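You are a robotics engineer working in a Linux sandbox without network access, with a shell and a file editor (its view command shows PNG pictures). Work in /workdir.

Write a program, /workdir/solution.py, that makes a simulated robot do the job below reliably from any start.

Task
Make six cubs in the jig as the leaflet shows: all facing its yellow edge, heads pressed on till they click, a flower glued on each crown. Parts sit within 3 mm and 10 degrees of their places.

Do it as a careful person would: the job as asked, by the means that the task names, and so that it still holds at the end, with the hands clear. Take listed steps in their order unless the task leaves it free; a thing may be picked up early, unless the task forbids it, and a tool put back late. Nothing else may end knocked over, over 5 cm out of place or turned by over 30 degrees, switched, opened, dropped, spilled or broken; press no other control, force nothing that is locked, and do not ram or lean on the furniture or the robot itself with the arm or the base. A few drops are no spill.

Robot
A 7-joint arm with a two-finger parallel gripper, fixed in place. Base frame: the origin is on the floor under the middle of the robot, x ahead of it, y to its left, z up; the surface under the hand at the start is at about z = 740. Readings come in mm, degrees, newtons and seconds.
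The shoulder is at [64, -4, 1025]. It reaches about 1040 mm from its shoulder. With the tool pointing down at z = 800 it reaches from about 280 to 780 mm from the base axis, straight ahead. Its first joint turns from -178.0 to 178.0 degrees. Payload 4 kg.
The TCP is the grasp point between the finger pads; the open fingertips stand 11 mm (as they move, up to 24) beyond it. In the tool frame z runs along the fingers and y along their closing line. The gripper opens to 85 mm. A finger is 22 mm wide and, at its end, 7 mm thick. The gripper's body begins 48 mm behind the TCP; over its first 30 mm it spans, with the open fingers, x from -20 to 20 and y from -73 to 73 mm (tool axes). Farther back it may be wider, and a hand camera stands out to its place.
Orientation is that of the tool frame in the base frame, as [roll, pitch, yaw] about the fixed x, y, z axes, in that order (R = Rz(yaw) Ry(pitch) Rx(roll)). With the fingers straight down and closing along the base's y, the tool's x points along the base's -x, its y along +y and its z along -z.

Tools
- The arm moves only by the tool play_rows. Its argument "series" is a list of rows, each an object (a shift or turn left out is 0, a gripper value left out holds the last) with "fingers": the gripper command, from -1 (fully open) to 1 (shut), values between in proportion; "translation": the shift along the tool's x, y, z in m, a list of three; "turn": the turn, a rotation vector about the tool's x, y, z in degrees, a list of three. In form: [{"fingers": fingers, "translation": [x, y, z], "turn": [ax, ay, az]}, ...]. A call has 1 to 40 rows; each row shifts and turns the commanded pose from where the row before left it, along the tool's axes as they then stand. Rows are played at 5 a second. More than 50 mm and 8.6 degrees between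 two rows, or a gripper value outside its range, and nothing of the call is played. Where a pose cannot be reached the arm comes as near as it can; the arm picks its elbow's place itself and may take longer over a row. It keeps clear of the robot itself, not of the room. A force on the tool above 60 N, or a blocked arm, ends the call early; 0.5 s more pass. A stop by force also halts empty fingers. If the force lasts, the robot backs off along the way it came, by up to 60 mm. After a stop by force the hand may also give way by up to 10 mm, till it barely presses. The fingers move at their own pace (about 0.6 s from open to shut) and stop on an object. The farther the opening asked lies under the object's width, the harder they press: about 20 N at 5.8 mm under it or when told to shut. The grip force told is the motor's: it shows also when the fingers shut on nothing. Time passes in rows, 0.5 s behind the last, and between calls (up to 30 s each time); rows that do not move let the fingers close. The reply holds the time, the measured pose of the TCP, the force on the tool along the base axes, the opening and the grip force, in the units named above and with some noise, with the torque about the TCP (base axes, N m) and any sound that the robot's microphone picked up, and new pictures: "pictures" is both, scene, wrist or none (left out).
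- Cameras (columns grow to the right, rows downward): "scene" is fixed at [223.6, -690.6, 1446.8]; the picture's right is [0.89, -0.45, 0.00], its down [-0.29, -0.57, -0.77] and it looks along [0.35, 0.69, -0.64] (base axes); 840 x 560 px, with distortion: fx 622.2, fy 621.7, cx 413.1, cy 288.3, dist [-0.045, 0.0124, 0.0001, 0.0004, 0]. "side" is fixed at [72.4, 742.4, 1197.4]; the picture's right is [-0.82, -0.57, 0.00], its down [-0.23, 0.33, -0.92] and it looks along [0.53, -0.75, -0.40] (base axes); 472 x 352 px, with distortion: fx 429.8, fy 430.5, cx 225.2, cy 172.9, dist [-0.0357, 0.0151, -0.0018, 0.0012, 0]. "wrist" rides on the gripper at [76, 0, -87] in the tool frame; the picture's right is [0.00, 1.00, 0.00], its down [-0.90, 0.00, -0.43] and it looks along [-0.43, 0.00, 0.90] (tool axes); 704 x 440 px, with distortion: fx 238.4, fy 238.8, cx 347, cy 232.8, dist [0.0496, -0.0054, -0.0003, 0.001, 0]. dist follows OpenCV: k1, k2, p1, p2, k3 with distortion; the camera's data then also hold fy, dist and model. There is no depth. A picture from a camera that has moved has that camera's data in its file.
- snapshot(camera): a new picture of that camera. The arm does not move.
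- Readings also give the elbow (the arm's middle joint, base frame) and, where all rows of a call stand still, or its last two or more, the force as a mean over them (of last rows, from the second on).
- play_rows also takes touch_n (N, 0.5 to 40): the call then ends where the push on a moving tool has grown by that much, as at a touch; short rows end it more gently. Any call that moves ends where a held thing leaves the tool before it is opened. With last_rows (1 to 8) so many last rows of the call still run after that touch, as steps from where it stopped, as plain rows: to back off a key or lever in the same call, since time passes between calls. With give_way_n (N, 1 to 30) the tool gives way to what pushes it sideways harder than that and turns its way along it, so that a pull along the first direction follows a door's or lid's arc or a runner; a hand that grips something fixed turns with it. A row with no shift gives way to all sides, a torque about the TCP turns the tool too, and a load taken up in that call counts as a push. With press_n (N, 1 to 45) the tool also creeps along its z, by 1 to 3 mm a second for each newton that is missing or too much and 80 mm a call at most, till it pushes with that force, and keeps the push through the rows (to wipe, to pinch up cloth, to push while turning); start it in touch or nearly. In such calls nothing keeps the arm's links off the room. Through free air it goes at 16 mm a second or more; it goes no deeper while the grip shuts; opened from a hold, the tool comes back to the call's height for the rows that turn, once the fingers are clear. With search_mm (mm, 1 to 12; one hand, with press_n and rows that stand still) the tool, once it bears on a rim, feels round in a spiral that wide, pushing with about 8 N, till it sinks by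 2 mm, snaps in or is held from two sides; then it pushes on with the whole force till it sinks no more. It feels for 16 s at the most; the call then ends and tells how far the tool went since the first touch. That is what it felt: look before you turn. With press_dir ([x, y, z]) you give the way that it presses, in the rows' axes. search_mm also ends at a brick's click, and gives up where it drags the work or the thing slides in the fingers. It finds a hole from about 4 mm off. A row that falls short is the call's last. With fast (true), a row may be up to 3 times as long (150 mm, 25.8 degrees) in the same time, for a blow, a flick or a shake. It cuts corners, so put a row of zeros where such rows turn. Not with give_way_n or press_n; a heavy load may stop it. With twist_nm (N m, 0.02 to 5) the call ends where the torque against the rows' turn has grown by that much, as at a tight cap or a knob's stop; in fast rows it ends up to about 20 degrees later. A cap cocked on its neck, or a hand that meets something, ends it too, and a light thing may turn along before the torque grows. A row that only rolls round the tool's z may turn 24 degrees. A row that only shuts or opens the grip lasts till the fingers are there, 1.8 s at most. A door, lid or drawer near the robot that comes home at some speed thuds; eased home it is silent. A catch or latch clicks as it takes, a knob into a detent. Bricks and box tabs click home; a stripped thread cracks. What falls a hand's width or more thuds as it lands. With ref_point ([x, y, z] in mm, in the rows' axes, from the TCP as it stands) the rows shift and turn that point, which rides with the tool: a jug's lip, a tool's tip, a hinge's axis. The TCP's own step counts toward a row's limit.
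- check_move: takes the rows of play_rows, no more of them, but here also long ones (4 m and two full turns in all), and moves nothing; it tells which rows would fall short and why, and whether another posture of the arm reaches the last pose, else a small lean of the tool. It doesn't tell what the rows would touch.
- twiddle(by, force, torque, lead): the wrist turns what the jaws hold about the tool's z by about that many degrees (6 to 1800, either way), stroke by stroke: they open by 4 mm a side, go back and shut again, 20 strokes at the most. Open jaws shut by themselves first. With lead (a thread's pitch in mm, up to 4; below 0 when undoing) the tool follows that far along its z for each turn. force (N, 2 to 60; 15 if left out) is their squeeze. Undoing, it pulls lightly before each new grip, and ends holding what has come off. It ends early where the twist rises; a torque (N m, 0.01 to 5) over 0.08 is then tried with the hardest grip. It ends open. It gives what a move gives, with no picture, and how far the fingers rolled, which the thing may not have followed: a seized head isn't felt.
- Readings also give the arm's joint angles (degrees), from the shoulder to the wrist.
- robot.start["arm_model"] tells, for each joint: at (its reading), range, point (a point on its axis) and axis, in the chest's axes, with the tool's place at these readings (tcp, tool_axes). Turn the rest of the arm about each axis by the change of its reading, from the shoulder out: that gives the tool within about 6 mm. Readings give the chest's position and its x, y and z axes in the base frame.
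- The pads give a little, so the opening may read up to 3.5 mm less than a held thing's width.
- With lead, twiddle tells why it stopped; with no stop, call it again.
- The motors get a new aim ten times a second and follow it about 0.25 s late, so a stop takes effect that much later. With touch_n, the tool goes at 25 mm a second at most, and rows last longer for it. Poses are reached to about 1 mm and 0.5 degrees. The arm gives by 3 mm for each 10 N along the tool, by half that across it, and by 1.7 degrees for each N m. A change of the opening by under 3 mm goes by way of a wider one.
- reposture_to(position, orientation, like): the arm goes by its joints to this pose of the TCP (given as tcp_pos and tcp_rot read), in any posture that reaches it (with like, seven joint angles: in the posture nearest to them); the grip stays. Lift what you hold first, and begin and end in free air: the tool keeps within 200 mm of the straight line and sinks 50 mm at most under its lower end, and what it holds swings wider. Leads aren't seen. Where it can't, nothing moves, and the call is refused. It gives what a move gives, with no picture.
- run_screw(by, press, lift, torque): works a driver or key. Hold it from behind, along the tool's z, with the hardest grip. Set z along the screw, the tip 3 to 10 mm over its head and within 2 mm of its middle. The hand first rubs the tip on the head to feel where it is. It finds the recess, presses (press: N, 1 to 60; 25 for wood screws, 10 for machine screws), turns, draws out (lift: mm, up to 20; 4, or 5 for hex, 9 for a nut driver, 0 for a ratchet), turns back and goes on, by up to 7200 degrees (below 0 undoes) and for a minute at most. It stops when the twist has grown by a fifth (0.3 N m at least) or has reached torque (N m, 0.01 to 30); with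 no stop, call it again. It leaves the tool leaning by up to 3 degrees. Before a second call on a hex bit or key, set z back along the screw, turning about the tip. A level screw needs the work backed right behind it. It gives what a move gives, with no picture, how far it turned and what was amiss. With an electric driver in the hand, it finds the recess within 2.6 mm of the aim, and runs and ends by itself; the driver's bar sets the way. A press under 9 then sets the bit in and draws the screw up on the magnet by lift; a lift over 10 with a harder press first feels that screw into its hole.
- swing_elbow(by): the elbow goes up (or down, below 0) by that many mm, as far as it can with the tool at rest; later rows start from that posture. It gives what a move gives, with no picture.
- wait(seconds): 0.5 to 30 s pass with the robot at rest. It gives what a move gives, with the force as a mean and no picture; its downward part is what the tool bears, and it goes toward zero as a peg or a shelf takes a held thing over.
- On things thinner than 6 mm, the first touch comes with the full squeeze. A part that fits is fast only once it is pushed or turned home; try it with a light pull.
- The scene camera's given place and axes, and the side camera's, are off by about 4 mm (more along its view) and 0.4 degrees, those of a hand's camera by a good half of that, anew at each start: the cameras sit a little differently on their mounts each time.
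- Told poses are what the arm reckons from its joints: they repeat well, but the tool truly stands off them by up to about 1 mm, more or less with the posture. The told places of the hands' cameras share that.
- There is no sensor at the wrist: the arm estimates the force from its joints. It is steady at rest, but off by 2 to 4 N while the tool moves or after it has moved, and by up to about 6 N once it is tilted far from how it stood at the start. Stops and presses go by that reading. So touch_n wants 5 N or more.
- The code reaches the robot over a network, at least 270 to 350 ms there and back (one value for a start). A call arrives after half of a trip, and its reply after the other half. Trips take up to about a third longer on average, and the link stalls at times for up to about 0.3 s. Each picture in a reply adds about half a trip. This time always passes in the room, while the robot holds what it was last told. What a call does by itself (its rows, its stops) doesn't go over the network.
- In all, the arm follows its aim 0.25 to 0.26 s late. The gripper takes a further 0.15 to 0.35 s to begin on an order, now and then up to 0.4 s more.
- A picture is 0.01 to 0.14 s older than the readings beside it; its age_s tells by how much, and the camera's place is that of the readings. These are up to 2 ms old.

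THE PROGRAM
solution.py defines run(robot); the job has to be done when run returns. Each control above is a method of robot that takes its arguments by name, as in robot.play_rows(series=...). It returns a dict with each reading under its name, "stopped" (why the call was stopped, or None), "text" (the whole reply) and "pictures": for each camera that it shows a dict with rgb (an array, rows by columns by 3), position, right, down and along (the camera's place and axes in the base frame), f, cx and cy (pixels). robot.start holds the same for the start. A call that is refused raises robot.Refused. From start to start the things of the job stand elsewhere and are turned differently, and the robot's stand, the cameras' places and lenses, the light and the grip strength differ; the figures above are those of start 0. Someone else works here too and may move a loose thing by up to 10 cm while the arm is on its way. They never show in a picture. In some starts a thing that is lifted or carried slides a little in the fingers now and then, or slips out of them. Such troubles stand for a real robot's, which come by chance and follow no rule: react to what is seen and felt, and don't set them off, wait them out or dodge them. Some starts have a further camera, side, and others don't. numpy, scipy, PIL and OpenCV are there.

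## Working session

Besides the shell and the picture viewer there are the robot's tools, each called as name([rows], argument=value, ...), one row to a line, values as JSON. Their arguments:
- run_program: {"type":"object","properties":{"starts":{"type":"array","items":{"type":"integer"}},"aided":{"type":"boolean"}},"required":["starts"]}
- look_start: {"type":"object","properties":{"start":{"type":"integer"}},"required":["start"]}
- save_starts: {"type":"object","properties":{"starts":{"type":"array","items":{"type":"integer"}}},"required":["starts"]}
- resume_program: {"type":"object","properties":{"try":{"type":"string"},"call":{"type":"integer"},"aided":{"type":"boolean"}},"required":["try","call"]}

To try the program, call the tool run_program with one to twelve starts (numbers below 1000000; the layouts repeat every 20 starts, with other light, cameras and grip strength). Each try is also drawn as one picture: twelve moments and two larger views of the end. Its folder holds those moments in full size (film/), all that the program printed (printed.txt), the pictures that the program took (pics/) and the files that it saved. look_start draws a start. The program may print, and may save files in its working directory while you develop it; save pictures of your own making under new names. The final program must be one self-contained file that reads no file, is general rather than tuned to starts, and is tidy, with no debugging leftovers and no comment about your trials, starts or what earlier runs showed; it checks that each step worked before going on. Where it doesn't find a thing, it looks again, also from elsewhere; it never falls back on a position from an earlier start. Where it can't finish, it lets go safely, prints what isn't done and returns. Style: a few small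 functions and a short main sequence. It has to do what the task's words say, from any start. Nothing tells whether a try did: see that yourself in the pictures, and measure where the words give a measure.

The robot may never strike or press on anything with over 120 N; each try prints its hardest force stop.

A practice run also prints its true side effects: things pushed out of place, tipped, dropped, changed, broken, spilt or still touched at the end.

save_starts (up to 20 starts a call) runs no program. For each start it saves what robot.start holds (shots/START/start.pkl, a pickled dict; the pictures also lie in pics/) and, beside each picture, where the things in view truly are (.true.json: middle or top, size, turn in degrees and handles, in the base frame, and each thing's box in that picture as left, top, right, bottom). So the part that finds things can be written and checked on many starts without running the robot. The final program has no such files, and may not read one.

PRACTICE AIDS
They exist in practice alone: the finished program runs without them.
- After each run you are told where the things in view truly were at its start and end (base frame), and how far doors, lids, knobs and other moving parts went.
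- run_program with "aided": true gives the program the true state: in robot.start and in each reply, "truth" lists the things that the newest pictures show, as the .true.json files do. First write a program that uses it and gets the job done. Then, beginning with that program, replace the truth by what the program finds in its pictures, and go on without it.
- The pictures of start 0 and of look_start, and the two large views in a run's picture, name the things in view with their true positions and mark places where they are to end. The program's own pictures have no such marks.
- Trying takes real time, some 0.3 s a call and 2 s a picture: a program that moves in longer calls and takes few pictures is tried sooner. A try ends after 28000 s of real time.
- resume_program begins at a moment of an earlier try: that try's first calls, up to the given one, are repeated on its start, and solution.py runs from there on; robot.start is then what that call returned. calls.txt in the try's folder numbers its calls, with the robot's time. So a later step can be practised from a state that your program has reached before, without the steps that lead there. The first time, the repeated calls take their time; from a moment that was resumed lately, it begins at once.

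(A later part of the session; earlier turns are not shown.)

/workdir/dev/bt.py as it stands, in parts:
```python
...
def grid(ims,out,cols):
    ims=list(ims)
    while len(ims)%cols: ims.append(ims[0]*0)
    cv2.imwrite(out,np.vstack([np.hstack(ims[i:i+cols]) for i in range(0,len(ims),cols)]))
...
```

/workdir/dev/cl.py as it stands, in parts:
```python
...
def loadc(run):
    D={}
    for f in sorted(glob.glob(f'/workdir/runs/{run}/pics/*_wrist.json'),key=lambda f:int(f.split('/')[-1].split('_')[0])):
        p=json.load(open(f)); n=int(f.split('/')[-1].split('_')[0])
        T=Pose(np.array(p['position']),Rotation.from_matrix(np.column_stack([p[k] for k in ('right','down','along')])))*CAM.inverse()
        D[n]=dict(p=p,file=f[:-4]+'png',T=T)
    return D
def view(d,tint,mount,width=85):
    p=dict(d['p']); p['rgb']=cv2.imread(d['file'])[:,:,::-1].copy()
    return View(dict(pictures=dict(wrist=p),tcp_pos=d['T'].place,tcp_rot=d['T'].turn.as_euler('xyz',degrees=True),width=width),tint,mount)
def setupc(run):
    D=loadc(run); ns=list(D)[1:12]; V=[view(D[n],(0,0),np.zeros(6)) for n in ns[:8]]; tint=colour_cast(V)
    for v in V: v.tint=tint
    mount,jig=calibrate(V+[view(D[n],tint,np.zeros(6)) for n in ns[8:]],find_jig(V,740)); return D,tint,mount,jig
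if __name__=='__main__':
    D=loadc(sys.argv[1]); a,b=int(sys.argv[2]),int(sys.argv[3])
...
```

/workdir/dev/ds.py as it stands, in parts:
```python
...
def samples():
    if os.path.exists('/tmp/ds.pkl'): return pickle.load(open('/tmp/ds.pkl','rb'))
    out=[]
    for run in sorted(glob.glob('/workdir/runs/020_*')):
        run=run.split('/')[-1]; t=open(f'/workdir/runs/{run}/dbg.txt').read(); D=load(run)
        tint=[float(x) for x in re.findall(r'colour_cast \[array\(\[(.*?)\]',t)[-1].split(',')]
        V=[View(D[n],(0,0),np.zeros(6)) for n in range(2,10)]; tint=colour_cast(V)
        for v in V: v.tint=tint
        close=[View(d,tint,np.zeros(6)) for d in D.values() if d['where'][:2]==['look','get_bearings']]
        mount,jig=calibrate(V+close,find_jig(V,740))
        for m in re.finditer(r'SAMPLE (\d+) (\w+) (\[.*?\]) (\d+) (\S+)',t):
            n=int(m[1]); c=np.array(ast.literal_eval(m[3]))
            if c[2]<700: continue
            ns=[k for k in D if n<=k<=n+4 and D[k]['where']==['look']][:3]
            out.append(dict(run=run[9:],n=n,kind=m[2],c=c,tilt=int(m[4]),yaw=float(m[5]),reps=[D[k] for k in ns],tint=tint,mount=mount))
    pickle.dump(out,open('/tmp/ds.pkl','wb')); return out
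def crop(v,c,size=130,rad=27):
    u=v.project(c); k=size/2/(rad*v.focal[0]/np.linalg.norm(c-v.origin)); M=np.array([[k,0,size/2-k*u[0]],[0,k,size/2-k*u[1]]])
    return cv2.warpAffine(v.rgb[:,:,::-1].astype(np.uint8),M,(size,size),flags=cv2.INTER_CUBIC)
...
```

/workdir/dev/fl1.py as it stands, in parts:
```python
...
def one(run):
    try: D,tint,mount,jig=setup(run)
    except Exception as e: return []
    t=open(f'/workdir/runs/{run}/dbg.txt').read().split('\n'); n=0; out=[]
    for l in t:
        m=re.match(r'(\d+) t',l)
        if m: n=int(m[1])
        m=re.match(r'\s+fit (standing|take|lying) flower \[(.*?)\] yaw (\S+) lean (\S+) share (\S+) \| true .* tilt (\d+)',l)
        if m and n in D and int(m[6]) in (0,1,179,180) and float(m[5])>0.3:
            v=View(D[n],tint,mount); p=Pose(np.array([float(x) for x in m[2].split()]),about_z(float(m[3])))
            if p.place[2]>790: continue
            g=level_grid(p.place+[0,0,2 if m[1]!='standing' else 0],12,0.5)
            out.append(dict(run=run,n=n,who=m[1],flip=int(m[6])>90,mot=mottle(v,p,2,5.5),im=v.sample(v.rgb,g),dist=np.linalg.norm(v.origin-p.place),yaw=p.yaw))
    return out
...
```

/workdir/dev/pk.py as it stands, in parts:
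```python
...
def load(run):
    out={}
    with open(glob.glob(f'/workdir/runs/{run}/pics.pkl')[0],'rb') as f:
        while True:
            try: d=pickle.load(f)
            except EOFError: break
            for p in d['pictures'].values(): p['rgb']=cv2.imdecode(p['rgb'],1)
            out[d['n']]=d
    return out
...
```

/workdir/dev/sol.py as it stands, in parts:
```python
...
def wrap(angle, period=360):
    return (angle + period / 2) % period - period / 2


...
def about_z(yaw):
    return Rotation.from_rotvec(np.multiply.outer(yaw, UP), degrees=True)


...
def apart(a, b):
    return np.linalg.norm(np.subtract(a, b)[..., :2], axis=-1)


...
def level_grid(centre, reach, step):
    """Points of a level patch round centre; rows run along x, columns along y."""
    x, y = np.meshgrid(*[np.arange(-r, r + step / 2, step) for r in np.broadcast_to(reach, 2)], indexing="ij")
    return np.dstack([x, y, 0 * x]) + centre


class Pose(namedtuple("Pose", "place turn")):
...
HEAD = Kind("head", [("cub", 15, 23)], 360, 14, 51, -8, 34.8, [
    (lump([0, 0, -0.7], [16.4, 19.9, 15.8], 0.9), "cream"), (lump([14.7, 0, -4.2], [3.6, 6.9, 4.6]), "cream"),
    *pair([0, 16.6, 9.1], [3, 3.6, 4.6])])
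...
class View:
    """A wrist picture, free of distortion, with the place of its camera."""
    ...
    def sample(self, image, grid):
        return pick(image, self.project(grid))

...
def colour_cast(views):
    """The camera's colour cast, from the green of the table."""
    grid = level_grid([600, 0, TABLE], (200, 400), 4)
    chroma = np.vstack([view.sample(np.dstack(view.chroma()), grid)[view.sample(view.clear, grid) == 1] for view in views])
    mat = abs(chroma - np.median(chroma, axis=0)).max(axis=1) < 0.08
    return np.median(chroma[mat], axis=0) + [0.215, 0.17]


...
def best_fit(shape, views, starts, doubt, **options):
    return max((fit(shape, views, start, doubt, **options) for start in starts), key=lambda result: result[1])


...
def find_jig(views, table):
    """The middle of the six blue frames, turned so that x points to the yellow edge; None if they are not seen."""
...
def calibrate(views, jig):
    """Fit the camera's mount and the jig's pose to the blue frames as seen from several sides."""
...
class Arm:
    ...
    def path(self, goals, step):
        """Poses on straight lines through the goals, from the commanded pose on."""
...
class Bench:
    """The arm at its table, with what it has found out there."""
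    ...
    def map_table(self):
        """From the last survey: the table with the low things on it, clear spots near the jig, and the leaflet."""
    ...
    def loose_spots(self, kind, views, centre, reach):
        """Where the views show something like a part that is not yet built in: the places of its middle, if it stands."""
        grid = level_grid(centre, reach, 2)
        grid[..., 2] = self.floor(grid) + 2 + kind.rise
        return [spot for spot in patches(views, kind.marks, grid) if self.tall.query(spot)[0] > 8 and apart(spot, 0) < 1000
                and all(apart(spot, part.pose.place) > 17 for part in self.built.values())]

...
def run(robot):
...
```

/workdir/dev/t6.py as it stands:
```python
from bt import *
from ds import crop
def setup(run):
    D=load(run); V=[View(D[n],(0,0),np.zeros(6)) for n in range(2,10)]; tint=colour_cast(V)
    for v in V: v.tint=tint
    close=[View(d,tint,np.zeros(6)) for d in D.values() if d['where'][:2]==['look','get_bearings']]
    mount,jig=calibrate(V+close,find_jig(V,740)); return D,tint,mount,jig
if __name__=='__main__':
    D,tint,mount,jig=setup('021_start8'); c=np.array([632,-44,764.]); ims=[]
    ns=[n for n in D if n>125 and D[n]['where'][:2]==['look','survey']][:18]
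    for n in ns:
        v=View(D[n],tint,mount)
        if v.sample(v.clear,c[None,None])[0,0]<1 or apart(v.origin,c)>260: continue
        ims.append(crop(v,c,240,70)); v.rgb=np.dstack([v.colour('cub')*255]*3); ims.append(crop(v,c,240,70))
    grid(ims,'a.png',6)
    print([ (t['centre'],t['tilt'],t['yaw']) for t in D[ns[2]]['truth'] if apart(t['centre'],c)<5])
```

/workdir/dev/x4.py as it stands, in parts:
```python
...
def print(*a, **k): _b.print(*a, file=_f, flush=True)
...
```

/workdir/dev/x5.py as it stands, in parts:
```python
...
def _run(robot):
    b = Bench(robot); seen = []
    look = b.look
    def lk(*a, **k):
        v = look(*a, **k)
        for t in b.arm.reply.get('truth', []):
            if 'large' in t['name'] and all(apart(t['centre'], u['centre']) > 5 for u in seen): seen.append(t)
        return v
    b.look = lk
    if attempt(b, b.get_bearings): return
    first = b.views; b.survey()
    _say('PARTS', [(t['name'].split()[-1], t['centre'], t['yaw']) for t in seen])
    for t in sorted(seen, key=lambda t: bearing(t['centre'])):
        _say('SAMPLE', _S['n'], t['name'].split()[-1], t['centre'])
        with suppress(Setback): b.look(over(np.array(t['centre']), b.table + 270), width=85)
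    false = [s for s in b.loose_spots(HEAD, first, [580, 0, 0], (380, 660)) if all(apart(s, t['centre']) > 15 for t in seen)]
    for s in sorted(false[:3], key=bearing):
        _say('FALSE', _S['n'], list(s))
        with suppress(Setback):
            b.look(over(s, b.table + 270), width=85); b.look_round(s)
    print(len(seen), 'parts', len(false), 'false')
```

run_program(starts=[1105,1106,1061,1021,1110,1117,1002,1009,1113,1080,1008,1114], aided=true)

```text
start 1105: the program ran to its end; ended at 187 s after 50 calls; force stops 0; side effects: none; picture: runs/033_start1105/film.png
truly, at the start (base frame, mm): large cub body middle [470.0, 279.0, 755.0], turned -51.0 degrees; large flower middle [791.0, 251.0, 744.0], turned -78.0 degrees; large cub body middle [456.0, 165.0, 755.0], turned -96.0 degrees; large flower middle [650.0, 120.0, 744.0], turned 7.0 degrees; large cub body middle [752.0, 391.0, 755.0], turned -13.0 degrees; large flower middle [511.0, 218.0, 744.0], turned -55.0 degrees; large cub body middle [609.0, 224.0, 755.0], turned 152.0 degrees; large flower middle [658.0, -28.0, 744.0], turned -54.0 degrees; large cub body middle [611.0, 377.0, 759.0], turned 145.0 degrees; large flower middle [720.0, 174.0, 748.0], turned 13.0 degrees; large cub body middle [775.0, 470.0, 755.0], turned 174.0 degrees; large flower middle [687.0, 221.0, 744.0], turned 52.0 degrees; large cub head middle [551.0, -361.0, 754.0], turned 142.0 degrees; large cub head middle [612.0, -192.0, 758.0], turned 17.0 degrees; large cub head middle [547.0, -106.0, 758.0], turned 39.0 degrees; large cub head middle [624.0, -376.0, 754.0], turned -11.0 degrees
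truly, at the end (base frame, mm): large cub body middle [470.0, 279.0, 755.0], turned -51.0 degrees; large flower middle [791.0, 251.0, 744.0], turned -78.0 degrees; large cub body middle [456.0, 165.0, 755.0], turned -96.0 degrees; large flower middle [650.0, 120.0, 744.0], turned 7.0 degrees; large cub body middle [752.0, 391.0, 755.0], turned -13.0 degrees; large flower middle [511.0, 218.0, 744.0], turned -55.0 degrees; large cub body middle [609.0, 224.0, 755.0], turned 152.0 degrees; large flower middle [658.0, -28.0, 744.0], turned -54.0 degrees; large cub body middle [611.0, 377.0, 759.0], turned 145.0 degrees; large flower middle [720.0, 174.0, 748.0], turned 13.0 degrees; large cub body middle [775.0, 470.0, 755.0], turned 174.0 degrees; large flower middle [687.0, 221.0, 744.0], turned 52.0 degrees; large cub head middle [551.0, -361.0, 754.0], turned 142.0 degrees; large cub head middle [612.0, -192.0, 758.0], turned 17.0 degrees; large cub head middle [547.0, -106.0, 758.0], turned 39.0 degrees; large cub head middle [624.0, -376.0, 754.0], turned -11.0 degrees
16 parts 3 false
calls 50 time 186.8 real 197

start 1106: the program ran to its end; ended at 186 s after 49 calls; force stops 0; side effects: none; picture: runs/033_start1106/film.png
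truly, at the start (base frame, mm): large cub body middle [454.0, 52.0, 755.0], turned 165.0 degrees; large flower middle [445.0, 180.0, 744.0], turned 136.0 degrees; large cub body middle [383.0, 387.0, 755.0], turned 148.0 degrees; large flower middle [398.0, 93.0, 744.0], turned -148.0 degrees; large cub body middle [761.0, 322.0, 755.0], turned -168.0 degrees; large flower middle [781.0, 27.0, 744.0], turned 15.0 degrees; large cub body middle [363.0, 197.0, 755.0], turned -129.0 degrees; large flower middle [692.0, -22.0, 748.0], turned 160.0 degrees; large cub body middle [656.0, 255.0, 759.0], turned 50.0 degrees; large flower middle [649.0, 166.0, 744.0], turned -99.0 degrees; large cub body middle [743.0, 374.0, 755.0], turned -67.0 degrees; large flower middle [741.0, 228.0, 744.0], turned -173.0 degrees; large cub head middle [483.0, -356.0, 754.0], turned -81.0 degrees; large cub head middle [665.0, -159.0, 758.0], turned -69.0 degrees; large cub head middle [579.0, -144.0, 758.0], turned -137.0 degrees; large cub head middle [653.0, -225.0, 758.0], turned 83.0 degrees
truly, at the end (base frame, mm): large cub body middle [454.0, 52.0, 755.0], turned 165.0 degrees; large flower middle [445.0, 180.0, 744.0], turned 136.0 degrees; large cub body middle [383.0, 387.0, 755.0], turned 148.0 degrees; large flower middle [398.0, 93.0, 744.0], turned -148.0 degrees; large cub body middle [761.0, 322.0, 755.0], turned -168.0 degrees; large flower middle [781.0, 27.0, 744.0], turned 15.0 degrees; large cub body middle [363.0, 197.0, 755.0], turned -129.0 degrees; large flower middle [692.0, -22.0, 748.0], turned 160.0 degrees; large cub body middle [656.0, 255.0, 759.0], turned 50.0 degrees; large flower middle [649.0, 166.0, 744.0], turned -99.0 degrees; large cub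 body middle [743.0, 374.0, 755.0], turned -67.0 degrees; large flower middle [741.0, 228.0, 744.0], turned -173.0 degrees; large cub head middle [483.0, -356.0, 754.0], turned -81.0 degrees; large cub head middle [665.0, -159.0, 758.0], turned -69.0 degrees; large cub head middle [579.0, -144.0, 758.0], turned -137.0 degrees; large cub head middle [653.0, -225.0, 758.0], turned 83.0 degrees
49: a place is out of the arm's reach
16 parts 8 false
calls 49 time 185.4 real 189

start 1061: the program ran to its end; ended at 192 s after 51 calls; force stops 0; side effects: none; picture: runs/033_start1061/film.png
truly, at the start (base frame, mm): large cub body middle [807.0, 148.0, 755.0], turned 54.0 degrees; large flower middle [714.0, -148.0, 748.0], turned -82.0 degrees; large cub body middle [719.0, 60.0, 755.0], turned 48.0 degrees; large flower middle [761.0, -69.0, 744.0], turned -122.0 degrees; large cub body middle [664.0, 294.0, 755.0], turned 42.0 degrees; large flower middle [734.0, 118.0, 744.0], turned -62.0 degrees; large cub body middle [484.0, 56.0, 755.0], turned -142.0 degrees; large flower middle [786.0, 50.0, 744.0], turned 10.0 degrees; large cub body middle [547.0, 200.0, 759.0], turned 178.0 degrees; large flower middle [646.0, -120.0, 744.0], turned 14.0 degrees; large cub body middle [438.0, 122.0, 755.0], turned 51.0 degrees; large flower middle [791.0, -115.0, 744.0], turned -170.0 degrees; large cub head middle [388.0, -427.0, 754.0], turned 51.0 degrees; large cub head middle [781.0, -482.0, 754.0], turned 47.0 degrees; large cub head middle [517.0, -564.0, 754.0], turned -94.0 degrees; large cub head middle [548.0, -432.0, 758.0], turned 106.0 degrees
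truly, at the end (base frame, mm): large cub body middle [807.0, 148.0, 755.0], turned 54.0 degrees; large flower middle [714.0, -148.0, 748.0], turned -82.0 degrees; large cub body middle [719.0, 60.0, 755.0], turned 48.0 degrees; large flower middle [761.0, -69.0, 744.0], turned -122.0 degrees; large cub body middle [664.0, 294.0, 755.0], turned 42.0 degrees; large flower middle [734.0, 118.0, 744.0], turned -62.0 degrees; large cub body middle [484.0, 56.0, 755.0], turned -142.0 degrees; large flower middle [786.0, 50.0, 744.0], turned 10.0 degrees; large cub body middle [547.0, 200.0, 759.0], turned 178.0 degrees; large flower middle [646.0, -120.0, 744.0], turned 14.0 degrees; large cub body middle [438.0, 122.0, 755.0], turned 51.0 degrees; large flower middle [791.0, -115.0, 744.0], turned -170.0 degrees; large cub head middle [388.0, -427.0, 754.0], turned 51.0 degrees; large cub head middle [781.0, -482.0, 754.0], turned 47.0 degrees; large cub head middle [517.0, -564.0, 754.0], turned -94.0 degrees; large cub head middle [548.0, -432.0, 758.0], turned 106.0 degrees
17 parts 7 false
calls 51 time 191.6 real 200

start 1021: the program ran to its end; ended at 194 s after 51 calls; force stops 0; side effects: none; picture: runs/033_start1021/film.png
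truly, at the start (base frame, mm): large cub body middle [807.0, 148.0, 755.0], turned 54.0 degrees; large flower middle [714.0, -148.0, 748.0], turned -82.0 degrees; large cub body middle [719.0, 60.0, 755.0], turned 48.0 degrees; large cub body middle [664.0, 294.0, 755.0], turned 42.0 degrees; large flower middle [734.0, 118.0, 744.0], turned -62.0 degrees; large cub body middle [484.0, 56.0, 755.0], turned -142.0 degrees; large flower middle [786.0, 50.0, 744.0], turned 10.0 degrees; large cub body middle [547.0, 200.0, 759.0], turned 178.0 degrees; large flower middle [646.0, -120.0, 744.0], turned 14.0 degrees; large cub body middle [438.0, 122.0, 755.0], turned 51.0 degrees; large flower middle [791.0, -115.0, 744.0], turned -170.0 degrees; large cub head middle [388.0, -427.0, 754.0], turned 51.0 degrees; large cub head middle [781.0, -482.0, 754.0], turned 47.0 degrees; large cub head middle [517.0, -564.0, 754.0], turned -94.0 degrees; large cub head middle [548.0, -432.0, 758.0], turned 106.0 degrees; large cub head middle [649.0, -412.0, 758.0], turned -160.0 degrees
truly, at the end (base frame, mm): large cub body middle [807.0, 148.0, 755.0], turned 54.0 degrees; large flower middle [714.0, -148.0, 748.0], turned -82.0 degrees; large cub body middle [719.0, 60.0, 755.0], turned 48.0 degrees; large cub body middle [664.0, 294.0, 755.0], turned 42.0 degrees; large flower middle [734.0, 118.0, 744.0], turned -62.0 degrees; large cub body middle [484.0, 56.0, 755.0], turned -142.0 degrees; large flower middle [786.0, 50.0, 744.0], turned 10.0 degrees; large cub body middle [547.0, 200.0, 759.0], turned 178.0 degrees; large flower middle [646.0, -120.0, 744.0], turned 14.0 degrees; large cub body middle [438.0, 122.0, 755.0], turned 51.0 degrees; large flower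 middle [791.0, -115.0, 744.0], turned -170.0 degrees; large cub head middle [388.0, -427.0, 754.0], turned 51.0 degrees; large cub head middle [781.0, -482.0, 754.0], turned 47.0 degrees; large cub head middle [517.0, -564.0, 754.0], turned -94.0 degrees; large cub head middle [548.0, -432.0, 758.0], turned 106.0 degrees; large cub head middle [649.0, -412.0, 758.0], turned -160.0 degrees
17 parts 8 false
calls 51 time 193.4 real 195

start 1110: the program ran to its end; ended at 188 s after 50 calls; force stops 0; side effects: none; picture: runs/033_start1110/film.png
truly, at the start (base frame, mm): large cub body middle [470.0, 553.0, 755.0], turned -38.0 degrees; large flower middle [647.0, 87.0, 744.0], turned -13.0 degrees; large cub body middle [546.0, 548.0, 755.0], turned 76.0 degrees; large flower middle [648.0, 32.0, 744.0], turned 99.0 degrees; large cub body middle [631.0, 325.0, 759.0], turned 91.0 degrees; large flower middle [614.0, 269.0, 744.0], turned 50.0 degrees; large cub body middle [743.0, 362.0, 755.0], turned 93.0 degrees; large flower middle [783.0, 291.0, 744.0], turned -19.0 degrees; large cub body middle [636.0, 433.0, 759.0], turned 74.0 degrees; large flower middle [783.0, 114.0, 744.0], turned 22.0 degrees; large cub body middle [436.0, 118.0, 755.0], turned -170.0 degrees; large flower middle [859.0, -148.0, 744.0], turned 163.0 degrees; large cub head middle [358.0, -35.0, 754.0], turned -35.0 degrees; large cub head middle [542.0, -284.0, 754.0], turned 72.0 degrees; large cub head middle [564.0, -128.0, 758.0], turned -82.0 degrees; large cub head middle [649.0, -45.0, 758.0], turned 12.0 degrees
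truly, at the end (base frame, mm): large cub body middle [470.0, 553.0, 755.0], turned -38.0 degrees; large flower middle [647.0, 87.0, 744.0], turned -13.0 degrees; large cub body middle [546.0, 548.0, 755.0], turned 76.0 degrees; large flower middle [648.0, 32.0, 744.0], turned 99.0 degrees; large cub body middle [631.0, 325.0, 759.0], turned 91.0 degrees; large flower middle [614.0, 269.0, 744.0], turned 50.0 degrees; large cub body middle [743.0, 362.0, 755.0], turned 93.0 degrees; large flower middle [783.0, 291.0, 744.0], turned -19.0 degrees; large cub body middle [636.0, 433.0, 759.0], turned 74.0 degrees; large flower middle [783.0, 114.0, 744.0], turned 22.0 degrees; large cub body middle [436.0, 118.0, 755.0], turned -170.0 degrees; large flower middle [859.0, -148.0, 744.0], turned 163.0 degrees; large cub head middle [358.0, -35.0, 754.0], turned -35.0 degrees; large cub head middle [542.0, -284.0, 754.0], turned 72.0 degrees; large cub head middle [564.0, -128.0, 758.0], turned -82.0 degrees; large cub head middle [649.0, -45.0, 758.0], turned 12.0 degrees
16 parts 5 false
calls 50 time 188.1 real 191

start 1117: the program ran to its end; ended at 185 s after 49 calls; force stops 0; side effects: none; picture: runs/033_start1117/film.png
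truly, at the start (base frame, mm): large cub body middle [648.0, 274.0, 759.0], turned -98.0 degrees; large flower middle [812.0, 261.0, 744.0], turned -34.0 degrees; large cub body middle [400.0, 316.0, 755.0], turned 70.0 degrees; large flower middle [654.0, -11.0, 744.0], turned 43.0 degrees; large cub body middle [584.0, 120.0, 755.0], turned -20.0 degrees; large flower middle [768.0, -174.0, 744.0], turned -155.0 degrees; large cub body middle [792.0, 72.0, 755.0], turned -179.0 degrees; large flower middle [672.0, 110.0, 744.0], turned 128.0 degrees; large cub body middle [580.0, 408.0, 755.0], turned -156.0 degrees; large flower middle [766.0, 134.0, 744.0], turned -140.0 degrees; large cub body middle [581.0, 190.0, 759.0], turned 111.0 degrees; large flower middle [744.0, -334.0, 744.0], turned -136.0 degrees; large cub head middle [363.0, -90.0, 754.0], turned 168.0 degrees; large cub head middle [638.0, -409.0, 754.0], turned -111.0 degrees; large cub head middle [456.0, -433.0, 754.0], turned -92.0 degrees; large cub head middle [671.0, -223.0, 758.0], turned -126.0 degrees
truly, at the end (base frame, mm): large cub body middle [648.0, 274.0, 759.0], turned -98.0 degrees; large flower middle [812.0, 261.0, 744.0], turned -34.0 degrees; large cub body middle [400.0, 316.0, 755.0], turned 70.0 degrees; large flower middle [654.0, -11.0, 744.0], turned 43.0 degrees; large cub body middle [584.0, 120.0, 755.0], turned -20.0 degrees; large flower middle [768.0, -174.0, 744.0], turned -155.0 degrees; large cub body middle [792.0, 72.0, 755.0], turned -179.0 degrees; large flower middle [672.0, 110.0, 744.0], turned 128.0 degrees; large cub body middle [580.0, 408.0, 755.0], turned -156.0 degrees; large flower middle [766.0, 134.0, 744.0], turned -140.0 degrees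; large cub body middle [581.0, 190.0, 759.0], turned 111.0 degrees; large flower middle [744.0, -334.0, 744.0], turned -136.0 degrees; large cub head middle [363.0, -90.0, 754.0], turned 168.0 degrees; large cub head middle [638.0, -409.0, 754.0], turned -111.0 degrees; large cub head middle [456.0, -433.0, 754.0], turned -92.0 degrees; large cub head middle [671.0, -223.0, 758.0], turned -126.0 degrees
49: a place is out of the arm's reach
16 parts 5 false
calls 49 time 184.8 real 190

start 1002: the program ran to its end; ended at 183 s after 50 calls; force stops 0; side effects: none; picture: runs/033_start1002/film.png
truly, at the start (base frame, mm): large cub body middle [716.0, 315.0, 755.0], turned -99.0 degrees; large flower middle [646.0, -29.0, 744.0], turned -81.0 degrees; large cub body middle [487.0, 239.0, 755.0], turned 114.0 degrees; large flower middle [648.0, -84.0, 744.0], turned 145.0 degrees; large cub body middle [604.0, 301.0, 759.0], turned -126.0 degrees; large flower middle [417.0, 7.0, 744.0], turned 56.0 degrees; large cub body middle [433.0, 270.0, 755.0], turned -42.0 degrees; large flower middle [694.0, 29.0, 748.0], turned 90.0 degrees; large cub body middle [481.0, 137.0, 755.0], turned 139.0 degrees; large flower middle [783.0, 58.0, 744.0], turned -175.0 degrees; large cub body middle [725.0, 158.0, 755.0], turned 179.0 degrees; large flower middle [485.0, -90.0, 744.0], turned -51.0 degrees; large cub head middle [420.0, -151.0, 754.0], turned -169.0 degrees; large cub head middle [471.0, -280.0, 754.0], turned -43.0 degrees; large cub head middle [491.0, -460.0, 754.0], turned 0.0 degrees; large cub head middle [608.0, -235.0, 758.0], turned 103.0 degrees
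truly, at the end (base frame, mm): large cub body middle [716.0, 315.0, 755.0], turned -99.0 degrees; large flower middle [646.0, -29.0, 744.0], turned -81.0 degrees; large cub body middle [487.0, 239.0, 755.0], turned 114.0 degrees; large flower middle [648.0, -84.0, 744.0], turned 145.0 degrees; large cub body middle [604.0, 301.0, 759.0], turned -126.0 degrees; large flower middle [417.0, 7.0, 744.0], turned 56.0 degrees; large cub body middle [433.0, 270.0, 755.0], turned -42.0 degrees; large flower middle [694.0, 29.0, 748.0], turned 90.0 degrees; large cub body middle [481.0, 137.0, 755.0], turned 139.0 degrees; large flower middle [783.0, 58.0, 744.0], turned -175.0 degrees; large cub body middle [725.0, 158.0, 755.0], turned 179.0 degrees; large flower middle [485.0, -90.0, 744.0], turned -51.0 degrees; large cub head middle [420.0, -151.0, 754.0], turned -169.0 degrees; large cub head middle [471.0, -280.0, 754.0], turned -43.0 degrees; large cub head middle [491.0, -460.0, 754.0], turned 0.0 degrees; large cub head middle [608.0, -235.0, 758.0], turned 103.0 degrees
16 parts 7 false
calls 50 time 182.6 real 190

start 1009: the program ran to its end; ended at 177 s after 50 calls; force stops 0; side effects: none; picture: runs/033_start1009/film.png
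truly, at the start (base frame, mm): large cub body middle [715.0, 274.0, 755.0], turned -117.0 degrees; large flower middle [717.0, -18.0, 748.0], turned -60.0 degrees; large cub body middle [593.0, 29.0, 755.0], turned 135.0 degrees; large flower middle [746.0, 59.0, 744.0], turned -35.0 degrees; large cub body middle [743.0, 116.0, 755.0], turned -54.0 degrees; large flower middle [737.0, -175.0, 748.0], turned -113.0 degrees; large cub body middle [646.0, 301.0, 755.0], turned -38.0 degrees; large flower middle [646.0, -54.0, 744.0], turned 171.0 degrees; large cub body middle [438.0, 161.0, 755.0], turned 72.0 degrees; large flower middle [481.0, -142.0, 744.0], turned -4.0 degrees; large cub body middle [520.0, 26.0, 755.0], turned -162.0 degrees; large flower middle [791.0, -67.0, 744.0], turned 72.0 degrees; large cub head middle [585.0, -342.0, 758.0], turned 115.0 degrees; large cub head middle [430.0, -497.0, 754.0], turned 16.0 degrees; large cub head middle [398.0, -140.0, 754.0], turned -73.0 degrees; large cub head middle [670.0, -348.0, 758.0], turned -32.0 degrees
truly, at the end (base frame, mm): large cub body middle [715.0, 274.0, 755.0], turned -117.0 degrees; large flower middle [717.0, -18.0, 748.0], turned -60.0 degrees; large cub body middle [593.0, 29.0, 755.0], turned 135.0 degrees; large flower middle [746.0, 59.0, 744.0], turned -35.0 degrees; large cub body middle [743.0, 116.0, 755.0], turned -54.0 degrees; large flower middle [737.0, -175.0, 748.0], turned -113.0 degrees; large cub body middle [646.0, 301.0, 755.0], turned -38.0 degrees; large flower middle [646.0, -54.0, 744.0], turned 171.0 degrees; large cub body middle [438.0, 161.0, 755.0], turned 72.0 degrees; large flower middle [481.0, -142.0, 744.0], turned -4.0 degrees; large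 cub body middle [520.0, 26.0, 755.0], turned -162.0 degrees; large flower middle [791.0, -67.0, 744.0], turned 72.0 degrees; large cub head middle [585.0, -342.0, 758.0], turned 115.0 degrees; large cub head middle [430.0, -497.0, 754.0], turned 16.0 degrees; large cub head middle [398.0, -140.0, 754.0], turned -73.0 degrees; large cub head middle [670.0, -348.0, 758.0], turned -32.0 degrees
16 parts 7 false
calls 50 time 177.0 real 194

start 1113: the program ran to its end; ended at 194 s after 50 calls; force stops 0; side effects: none; picture: runs/033_start1113/film.png
truly, at the start (base frame, mm): large cub body middle [830.0, 411.0, 755.0], turned 161.0 degrees; large flower middle [454.0, 264.0, 744.0], turned -71.0 degrees; large cub body middle [627.0, 274.0, 755.0], turned 34.0 degrees; large flower middle [694.0, 79.0, 748.0], turned -130.0 degrees; large cub body middle [501.0, 375.0, 755.0], turned 103.0 degrees; large flower middle [741.0, 345.0, 744.0], turned -130.0 degrees; large cub body middle [606.0, 537.0, 755.0], turned 150.0 degrees; large flower middle [700.0, 153.0, 748.0], turned 124.0 degrees; large cub body middle [467.0, 426.0, 755.0], turned 100.0 degrees; large flower middle [779.0, 79.0, 744.0], turned 114.0 degrees; large cub body middle [556.0, 447.0, 759.0], turned 31.0 degrees; large flower middle [784.0, 305.0, 744.0], turned -95.0 degrees; large cub head middle [739.0, -255.0, 754.0], turned 72.0 degrees; large cub head middle [453.0, -273.0, 754.0], turned 178.0 degrees; large cub head middle [604.0, -171.0, 758.0], turned 174.0 degrees; large cub head middle [455.0, -27.0, 754.0], turned -147.0 degrees
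truly, at the end (base frame, mm): large cub body middle [830.0, 411.0, 755.0], turned 161.0 degrees; large flower middle [454.0, 264.0, 744.0], turned -71.0 degrees; large cub body middle [627.0, 274.0, 755.0], turned 34.0 degrees; large flower middle [694.0, 79.0, 748.0], turned -130.0 degrees; large cub body middle [501.0, 375.0, 755.0], turned 103.0 degrees; large flower middle [741.0, 345.0, 744.0], turned -130.0 degrees; large cub body middle [606.0, 537.0, 755.0], turned 150.0 degrees; large flower middle [700.0, 153.0, 748.0], turned 124.0 degrees; large cub body middle [467.0, 426.0, 755.0], turned 100.0 degrees; large flower middle [779.0, 79.0, 744.0], turned 114.0 degrees; large cub body middle [556.0, 447.0, 759.0], turned 31.0 degrees; large flower middle [784.0, 305.0, 744.0], turned -95.0 degrees; large cub head middle [739.0, -255.0, 754.0], turned 72.0 degrees; large cub head middle [453.0, -273.0, 754.0], turned 178.0 degrees; large cub head middle [604.0, -171.0, 758.0], turned 174.0 degrees; large cub head middle [455.0, -27.0, 754.0], turned -147.0 degrees
16 parts 3 false
calls 50 time 194.1 real 203

start 1080: the program ran to its end; ended at 183 s after 50 calls; force stops 0; side effects: none; picture: runs/033_start1080/film.png
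truly, at the start (base frame, mm): large cub body middle [703.0, 250.0, 759.0], turned -179.0 degrees; large flower middle [729.0, -33.0, 748.0], turned 48.0 degrees; large cub body middle [806.0, 329.0, 755.0], turned 12.0 degrees; large flower middle [789.0, 209.0, 744.0], turned -137.0 degrees; large cub body middle [547.0, 348.0, 755.0], turned -67.0 degrees; large flower middle [839.0, 104.0, 744.0], turned 167.0 degrees; large cub body middle [530.0, 422.0, 755.0], turned -16.0 degrees; large flower middle [448.0, 151.0, 744.0], turned -120.0 degrees; large cub body middle [610.0, 178.0, 755.0], turned 19.0 degrees; large flower middle [785.0, 273.0, 744.0], turned 130.0 degrees; large cub body middle [514.0, 92.0, 755.0], turned -94.0 degrees; large flower middle [417.0, -120.0, 744.0], turned 51.0 degrees; large cub head middle [493.0, -100.0, 754.0], turned -122.0 degrees; large cub head middle [645.0, -414.0, 754.0], turned -38.0 degrees; large cub head middle [710.0, -146.0, 758.0], turned 49.0 degrees; large cub head middle [620.0, -189.0, 758.0], turned 56.0 degrees
truly, at the end (base frame, mm): large cub body middle [703.0, 250.0, 759.0], turned -179.0 degrees; large flower middle [729.0, -33.0, 748.0], turned 48.0 degrees; large cub body middle [806.0, 329.0, 755.0], turned 12.0 degrees; large flower middle [789.0, 209.0, 744.0], turned -137.0 degrees; large cub body middle [547.0, 348.0, 755.0], turned -67.0 degrees; large flower middle [839.0, 104.0, 744.0], turned 167.0 degrees; large cub body middle [530.0, 422.0, 755.0], turned -16.0 degrees; large flower middle [448.0, 151.0, 744.0], turned -120.0 degrees; large cub body middle [610.0, 178.0, 755.0], turned 19.0 degrees; large flower middle [785.0, 273.0, 744.0], turned 130.0 degrees; large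 cub body middle [514.0, 92.0, 755.0], turned -94.0 degrees; large flower middle [417.0, -120.0, 744.0], turned 51.0 degrees; large cub head middle [493.0, -100.0, 754.0], turned -122.0 degrees; large cub head middle [645.0, -414.0, 754.0], turned -38.0 degrees; large cub head middle [710.0, -146.0, 758.0], turned 49.0 degrees; large cub head middle [620.0, -189.0, 758.0], turned 56.0 degrees
16 parts 4 false
calls 50 time 182.7 real 188

start 1008: the program ran to its end; ended at 193 s after 50 calls; force stops 0; side effects: none; picture: runs/033_start1008/film.png
truly, at the start (base frame, mm): large cub body middle [525.0, 261.0, 759.0], turned 110.0 degrees; large flower middle [647.0, -29.0, 744.0], turned 9.0 degrees; large cub body middle [677.0, 170.0, 755.0], turned 131.0 degrees; large flower middle [661.0, -94.0, 744.0], turned -84.0 degrees; large cub body middle [660.0, 398.0, 755.0], turned -174.0 degrees; large flower middle [428.0, -15.0, 744.0], turned 174.0 degrees; large cub body middle [612.0, 145.0, 755.0], turned 163.0 degrees; large flower middle [488.0, -22.0, 744.0], turned -75.0 degrees; large cub body middle [463.0, 247.0, 759.0], turned 116.0 degrees; large flower middle [767.0, 168.0, 744.0], turned -149.0 degrees; large cub body middle [609.0, 409.0, 755.0], turned -80.0 degrees; large flower middle [788.0, -107.0, 744.0], turned -164.0 degrees; large cub head middle [396.0, -327.0, 754.0], turned -35.0 degrees; large cub head middle [815.0, -339.0, 754.0], turned -91.0 degrees; large cub head middle [662.0, -188.0, 758.0], turned -134.0 degrees; large cub head middle [407.0, -126.0, 754.0], turned 75.0 degrees
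truly, at the end (base frame, mm): large cub body middle [525.0, 261.0, 759.0], turned 110.0 degrees; large cub body middle [677.0, 170.0, 755.0], turned 131.0 degrees; large flower middle [661.0, -94.0, 744.0], turned -84.0 degrees; large cub body middle [660.0, 398.0, 755.0], turned -174.0 degrees; large flower middle [428.0, -15.0, 744.0], turned 174.0 degrees; large cub body middle [612.0, 145.0, 755.0], turned 163.0 degrees; large flower middle [488.0, -22.0, 744.0], turned -75.0 degrees; large cub body middle [463.0, 247.0, 759.0], turned 116.0 degrees; large cub body middle [609.0, 409.0, 755.0], turned -80.0 degrees; large flower middle [788.0, -107.0, 744.0], turned -164.0 degrees; large cub head middle [396.0, -327.0, 754.0], turned -35.0 degrees; large cub head middle [815.0, -339.0, 754.0], turned -91.0 degrees; large cub head middle [662.0, -188.0, 758.0], turned -134.0 degrees; large cub head middle [407.0, -126.0, 754.0], turned 75.0 degrees; large cub head middle [593.0, -242.0, 758.0], turned 146.0 degrees; large cub head middle [474.0, -425.0, 754.0], turned -72.0 degrees
16 parts 6 false
calls 50 time 192.4 real 196

start 1114: the program ran to its end; ended at 198 s after 50 calls; force stops 0; side effects: none; picture: runs/033_start1114/film.png
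truly, at the start (base frame, mm): large cub body middle [747.0, 183.0, 755.0], turned 0.0 degrees; large flower middle [395.0, 122.0, 744.0], turned 114.0 degrees; large cub body middle [391.0, -64.0, 755.0], turned -45.0 degrees; large flower middle [698.0, -74.0, 748.0], turned 92.0 degrees; large cub body middle [651.0, 297.0, 755.0], turned -11.0 degrees; large flower middle [481.0, 95.0, 744.0], turned 164.0 degrees; large cub body middle [580.0, 280.0, 755.0], turned -134.0 degrees; large flower middle [656.0, -143.0, 744.0], turned 159.0 degrees; large cub body middle [743.0, 63.0, 755.0], turned -153.0 degrees; large flower middle [465.0, -103.0, 744.0], turned -126.0 degrees; large cub body middle [574.0, 79.0, 759.0], turned 96.0 degrees; large flower middle [765.0, -263.0, 744.0], turned 159.0 degrees; large cub head middle [419.0, -413.0, 754.0], turned 30.0 degrees; large cub head middle [616.0, -287.0, 758.0], turned -67.0 degrees; large cub head middle [807.0, -460.0, 754.0], turned -161.0 degrees; large cub head middle [476.0, -230.0, 754.0], turned -128.0 degrees
truly, at the end (base frame, mm): large cub body middle [747.0, 183.0, 755.0], turned 0.0 degrees; large flower middle [395.0, 122.0, 744.0], turned 114.0 degrees; large cub body middle [391.0, -64.0, 755.0], turned -45.0 degrees; large flower middle [698.0, -74.0, 748.0], turned 92.0 degrees; large cub body middle [651.0, 297.0, 755.0], turned -11.0 degrees; large flower middle [481.0, 95.0, 744.0], turned 164.0 degrees; large cub body middle [580.0, 280.0, 755.0], turned -134.0 degrees; large flower middle [656.0, -143.0, 744.0], turned 159.0 degrees; large cub body middle [743.0, 63.0, 755.0], turned -153.0 degrees; large flower middle [465.0, -103.0, 744.0], turned -126.0 degrees; large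 cub body middle [574.0, 79.0, 759.0], turned 96.0 degrees; large flower middle [765.0, -263.0, 744.0], turned 159.0 degrees; large cub head middle [419.0, -413.0, 754.0], turned 30.0 degrees; large cub head middle [616.0, -287.0, 758.0], turned -67.0 degrees; large cub head middle [807.0, -460.0, 754.0], turned -161.0 degrees; large cub head middle [476.0, -230.0, 754.0], turned -128.0 degrees
16 parts 6 false
calls 50 time 198.1 real 195
```

```bash
cd /workdir/dev; cat > gt.py <<'E'
from cl import *
GT={i:[] for i in range(20)}
for f in glob.glob('/workdir/shots/*/pics/*.true.json'):
    L=int(f.split('/')[3])%20
    for t in json.load(open(f))['things']:
        if 'large' in t['name'] and all(apart(t['centre'],u[1])>8 for u in GT[L]): GT[L].append((t['name'].split()[-1],np.array(t['centre']),wrap(t['yaw']-90)))
pickle.dump(GT,open('/tmp/gt.pkl','wb'))
for L in GT: print(L,[sum(u[0]==k for u in GT[L]) for k in ('body','head','flower')],end=' ')
E
python gt.py; cat > sv.py <<'E'
# survey dataset: all runs with first survey (+ head-stage survey)
from cl import *
from multiprocessing import Pool
def one(run):
    try:
        if os.path.exists(f'/workdir/runs/{run}/pics.pkl'):
            D,tint,mount,jig=setup(run); ns=[n for n in D if D[n]['where'][:2]==['look','survey']][:18]
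            R={n:dict(pictures=D[n]['pictures'],tcp_pos=D[n]['tcp_pos'],tcp_rot=D[n]['tcp_rot'],width=D[n]['width']) for n in D}
            sv=[[R[n] for n in ns[:8]]]+([[R[n] for n in ns[8:]]] if run.startswith('033') else [])
            top=[R[n] for n in D if D[n]['where']==['look','lk'] or D[n]['where'][:1]==['look'] and len(D[n]['where'])<=2 and 'survey' not in D[n]['where'] and 'get_bearings' not in D[n]['where']] if run.startswith('033') else []
        else:
            D,tint,mount,jig=setupc(run); ns=list(D)[1:9]
            def rp(d):
                p=dict(d['p']); p['rgb']=cv2.imread(d['file'])[:,:,::-1].copy(); return dict(pictures=dict(wrist=p),tcp_pos=d['T'].place,tcp_rot=d['T'].turn.as_euler('xyz',degrees=True),width=85)
            sv=[[rp(D[n]) for n in ns]]; top=[]
        return dict(run=run,L=int(run.split('start')[1])%20,tint=tint,mount=mount,jig=tuple(jig),sv=sv,top=top)
    except Exception as e: print(run,repr(e))
import os
if __name__=='__main__':
    runs=[r.split('/')[-1] for r in sorted(glob.glob('/workdir/runs/0*')) if r.split('/')[-1][:3] in ('021','025','026','033')]
    S=[s for s in Pool(2).map(one,runs) if s]; pickle.dump(S,open('/tmp/sv.pkl','wb')); print(len(S))
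E
grep -m30 "look" ../runs/033_start1105/dbg.txt | cut -c1-60 | awk '{print $1,$3}' | tr '\n' ' '
```

```text
0 [6, 4, 6] 1 [6, 5, 6] 2 [6, 4, 6] 3 [6, 4, 6] 4 [6, 4, 6] 5 [6, 4, 6] 6 [6, 4, 6] 7 [6, 4, 6] 8 [6, 4, 6] 9 [6, 4, 6] 10 [6, 4, 6] 11 [6, 5, 5] 12 [6, 4, 6] 13 [6, 4, 6] 14 [6, 4, 6] 15 [6, 4, 6] 16 [6, 4, 6] 17 [6, 4, 6] 18 [6, 4, 6] 19 [6, 4, 6] 2 look<lk<survey 3 look<lk<survey 4 look<lk<survey 5 look<lk<survey 6 look<lk<survey 7 look<lk<survey 8 look<lk<survey 9 look<lk<survey 12 look<lk<get_bearings 13 look<lk<get_bearings 14 look<lk<get_bearings 15 look<lk<find_stand 16 look<lk<survey 17 look<lk<survey 18 look<lk<survey 19 look<lk<survey 20 look<lk<survey 21 look<lk<survey 22 look<lk<survey 23 look<lk<survey 24 look<lk<survey 25 look<lk<survey 26 look<lk 27 look<lk 28 look<lk 29 look<lk 30 look<lk 31 look<lk 32 look<lk 33 look<lk 
```

```bash
cd /workdir/dev; cat > sv.py <<'E'
from cl import *
import os
from multiprocessing import Pool
def one(run):
    try:
        top=[];false=[]
        if os.path.exists(f'/workdir/runs/{run}/pics.pkl'):
            D=load(run); W={n:[w for w in D[n]['where'] if w!='lk'] for n in D}
            R={n:dict(pictures=D[n]['pictures'],tcp_pos=D[n]['tcp_pos'],tcp_rot=D[n]['tcp_rot'],width=D[n]['width']) for n in D}
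            ns=[n for n in D if W[n][:2]==['look','survey']]; sv=[[R[n] for n in ns[:8]]]; close=[R[n] for n in D if W[n][:2]==['look','get_bearings']][:3]
            t=open(f'/workdir/runs/{run}/dbg.txt').read()
            if 'PARTS' in t:
                sv.append([R[n] for n in ns[8:18]])
                for m in re.finditer(r'SAMPLE (\d+) (\w+) (\[.*?\])',t):
                    if int(m[1])+1 in R: top.append((m[2],np.array(eval(m[3])),R[int(m[1])+1]))
                for m in re.finditer(r'FALSE (\d+) (\[.*\])',t):
                    k=[R[n] for n in range(int(m[1])+1,int(m[1])+6) if n in R][:3]
                    if len(k)==3: false.append((np.array(eval(m[2])),k))
        else:
            D=loadc(run); ns=list(D)[1:12]
            def rp(d):
                p=dict(d['p']); p['rgb']=cv2.imread(d['file'])[:,:,::-1].copy(); return dict(pictures=dict(wrist=p),tcp_pos=d['T'].place,tcp_rot=d['T'].turn.as_euler('xyz',degrees=True),width=85)
            sv=[[rp(D[n]) for n in ns[:8]]]; close=[rp(D[n]) for n in ns[8:]]
        V=[View(r,(0,0),np.zeros(6)) for r in sv[0]]; tint=colour_cast(V)
        for v in V: v.tint=tint
        mount,jig=calibrate(V+[View(r,tint,np.zeros(6)) for r in close],find_jig(V,740))
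        pickle.dump(dict(run=run,L=int(run.split('start')[1])%20,tint=tint,mount=mount,jig=tuple(jig),sv=sv,top=top,false=false,close=close),open(f'/tmp/sv/{run}.pkl','wb'))
    except Exception as e: print(run,repr(e))
def data(pat='*'):
    return sorted(glob.glob(f'/tmp/sv/{pat}.pkl'))
def bench(f):
    s=pickle.load(open(f,'rb')); b=Bench.__new__(Bench); b.tint,b.mount,b.table,b.jig=s['tint'],s['mount'],740,Pose(*s['jig']); b.built={}; b.stand=None; b.failed=[]
    b.V=lambda r:View(r,b.tint,b.mount); b.views=[b.V(r) for r in s['sv'][0]]; b.map_table(); return s,b
if __name__=='__main__':
    os.makedirs('/tmp/sv',exist_ok=True)
    runs=[r.split('/')[-1] for r in sorted(glob.glob('/workdir/runs/0*')) if r.split('/')[-1][:3] in sys.argv[1:]]
    Pool(2).map(one,runs)
E
time python sv.py 021 025 026 033; cat > gt2.py <<'E'
from sv import *
GT=pickle.load(open('/tmp/gt.pkl','rb'))
def one(f):
    s,b=bench(f); out=[]
    for sp in b.loose_spots(HEAD,b.views,[580,0,0],(380,660)):
        if all(apart(sp,u[1])>15 for u in GT[s['L']]):
            v=min([v for v in b.views if v.sample(v.clear,level_grid(sp,20,4)).min()>.9] or b.views,key=lambda v:apart(v.origin,sp))
            p,sh=best_fit(HEAD.shape,[v],[Pose(sp,about_z(y)) for y in range(0,360,45)],[5,5,.3,.01,.01,20],reaches=(8,5,3.5,2.5,2,1.5))
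            out.append((s['L'],s['run'],p.place,p.yaw,sh,crop(v,sp,80,45)))
    return out
R=sum(Pool(2).map(one,data()),[]); pickle.dump(R,open('/tmp/gt2.pkl','wb'))
ims=[]
for L in range(20):
    U=[]
    for r in sorted([r for r in R if r[0]==L],key=lambda r:-r[4]):
        if all(apart(r[2],u[2])>20 for u in U): U.append(r)
    for r in U[:7]:
        im=r[5].copy(); cv2.putText(im,f'{L} {r[4]:.2f}',(2,11),0,.4,(0,0,255)); ims.append(im)
    ims+=[np.zeros((80,80,3),np.uint8)]*(7-len(U[:7]))
grid(ims,'a.png',14)
E
time python gt2.py
```

```text
real	1m1.837s
user	1m40.041s
sys	0m10.655s

real	0m46.656s
user	1m18.623s
sys	0m6.876s
```

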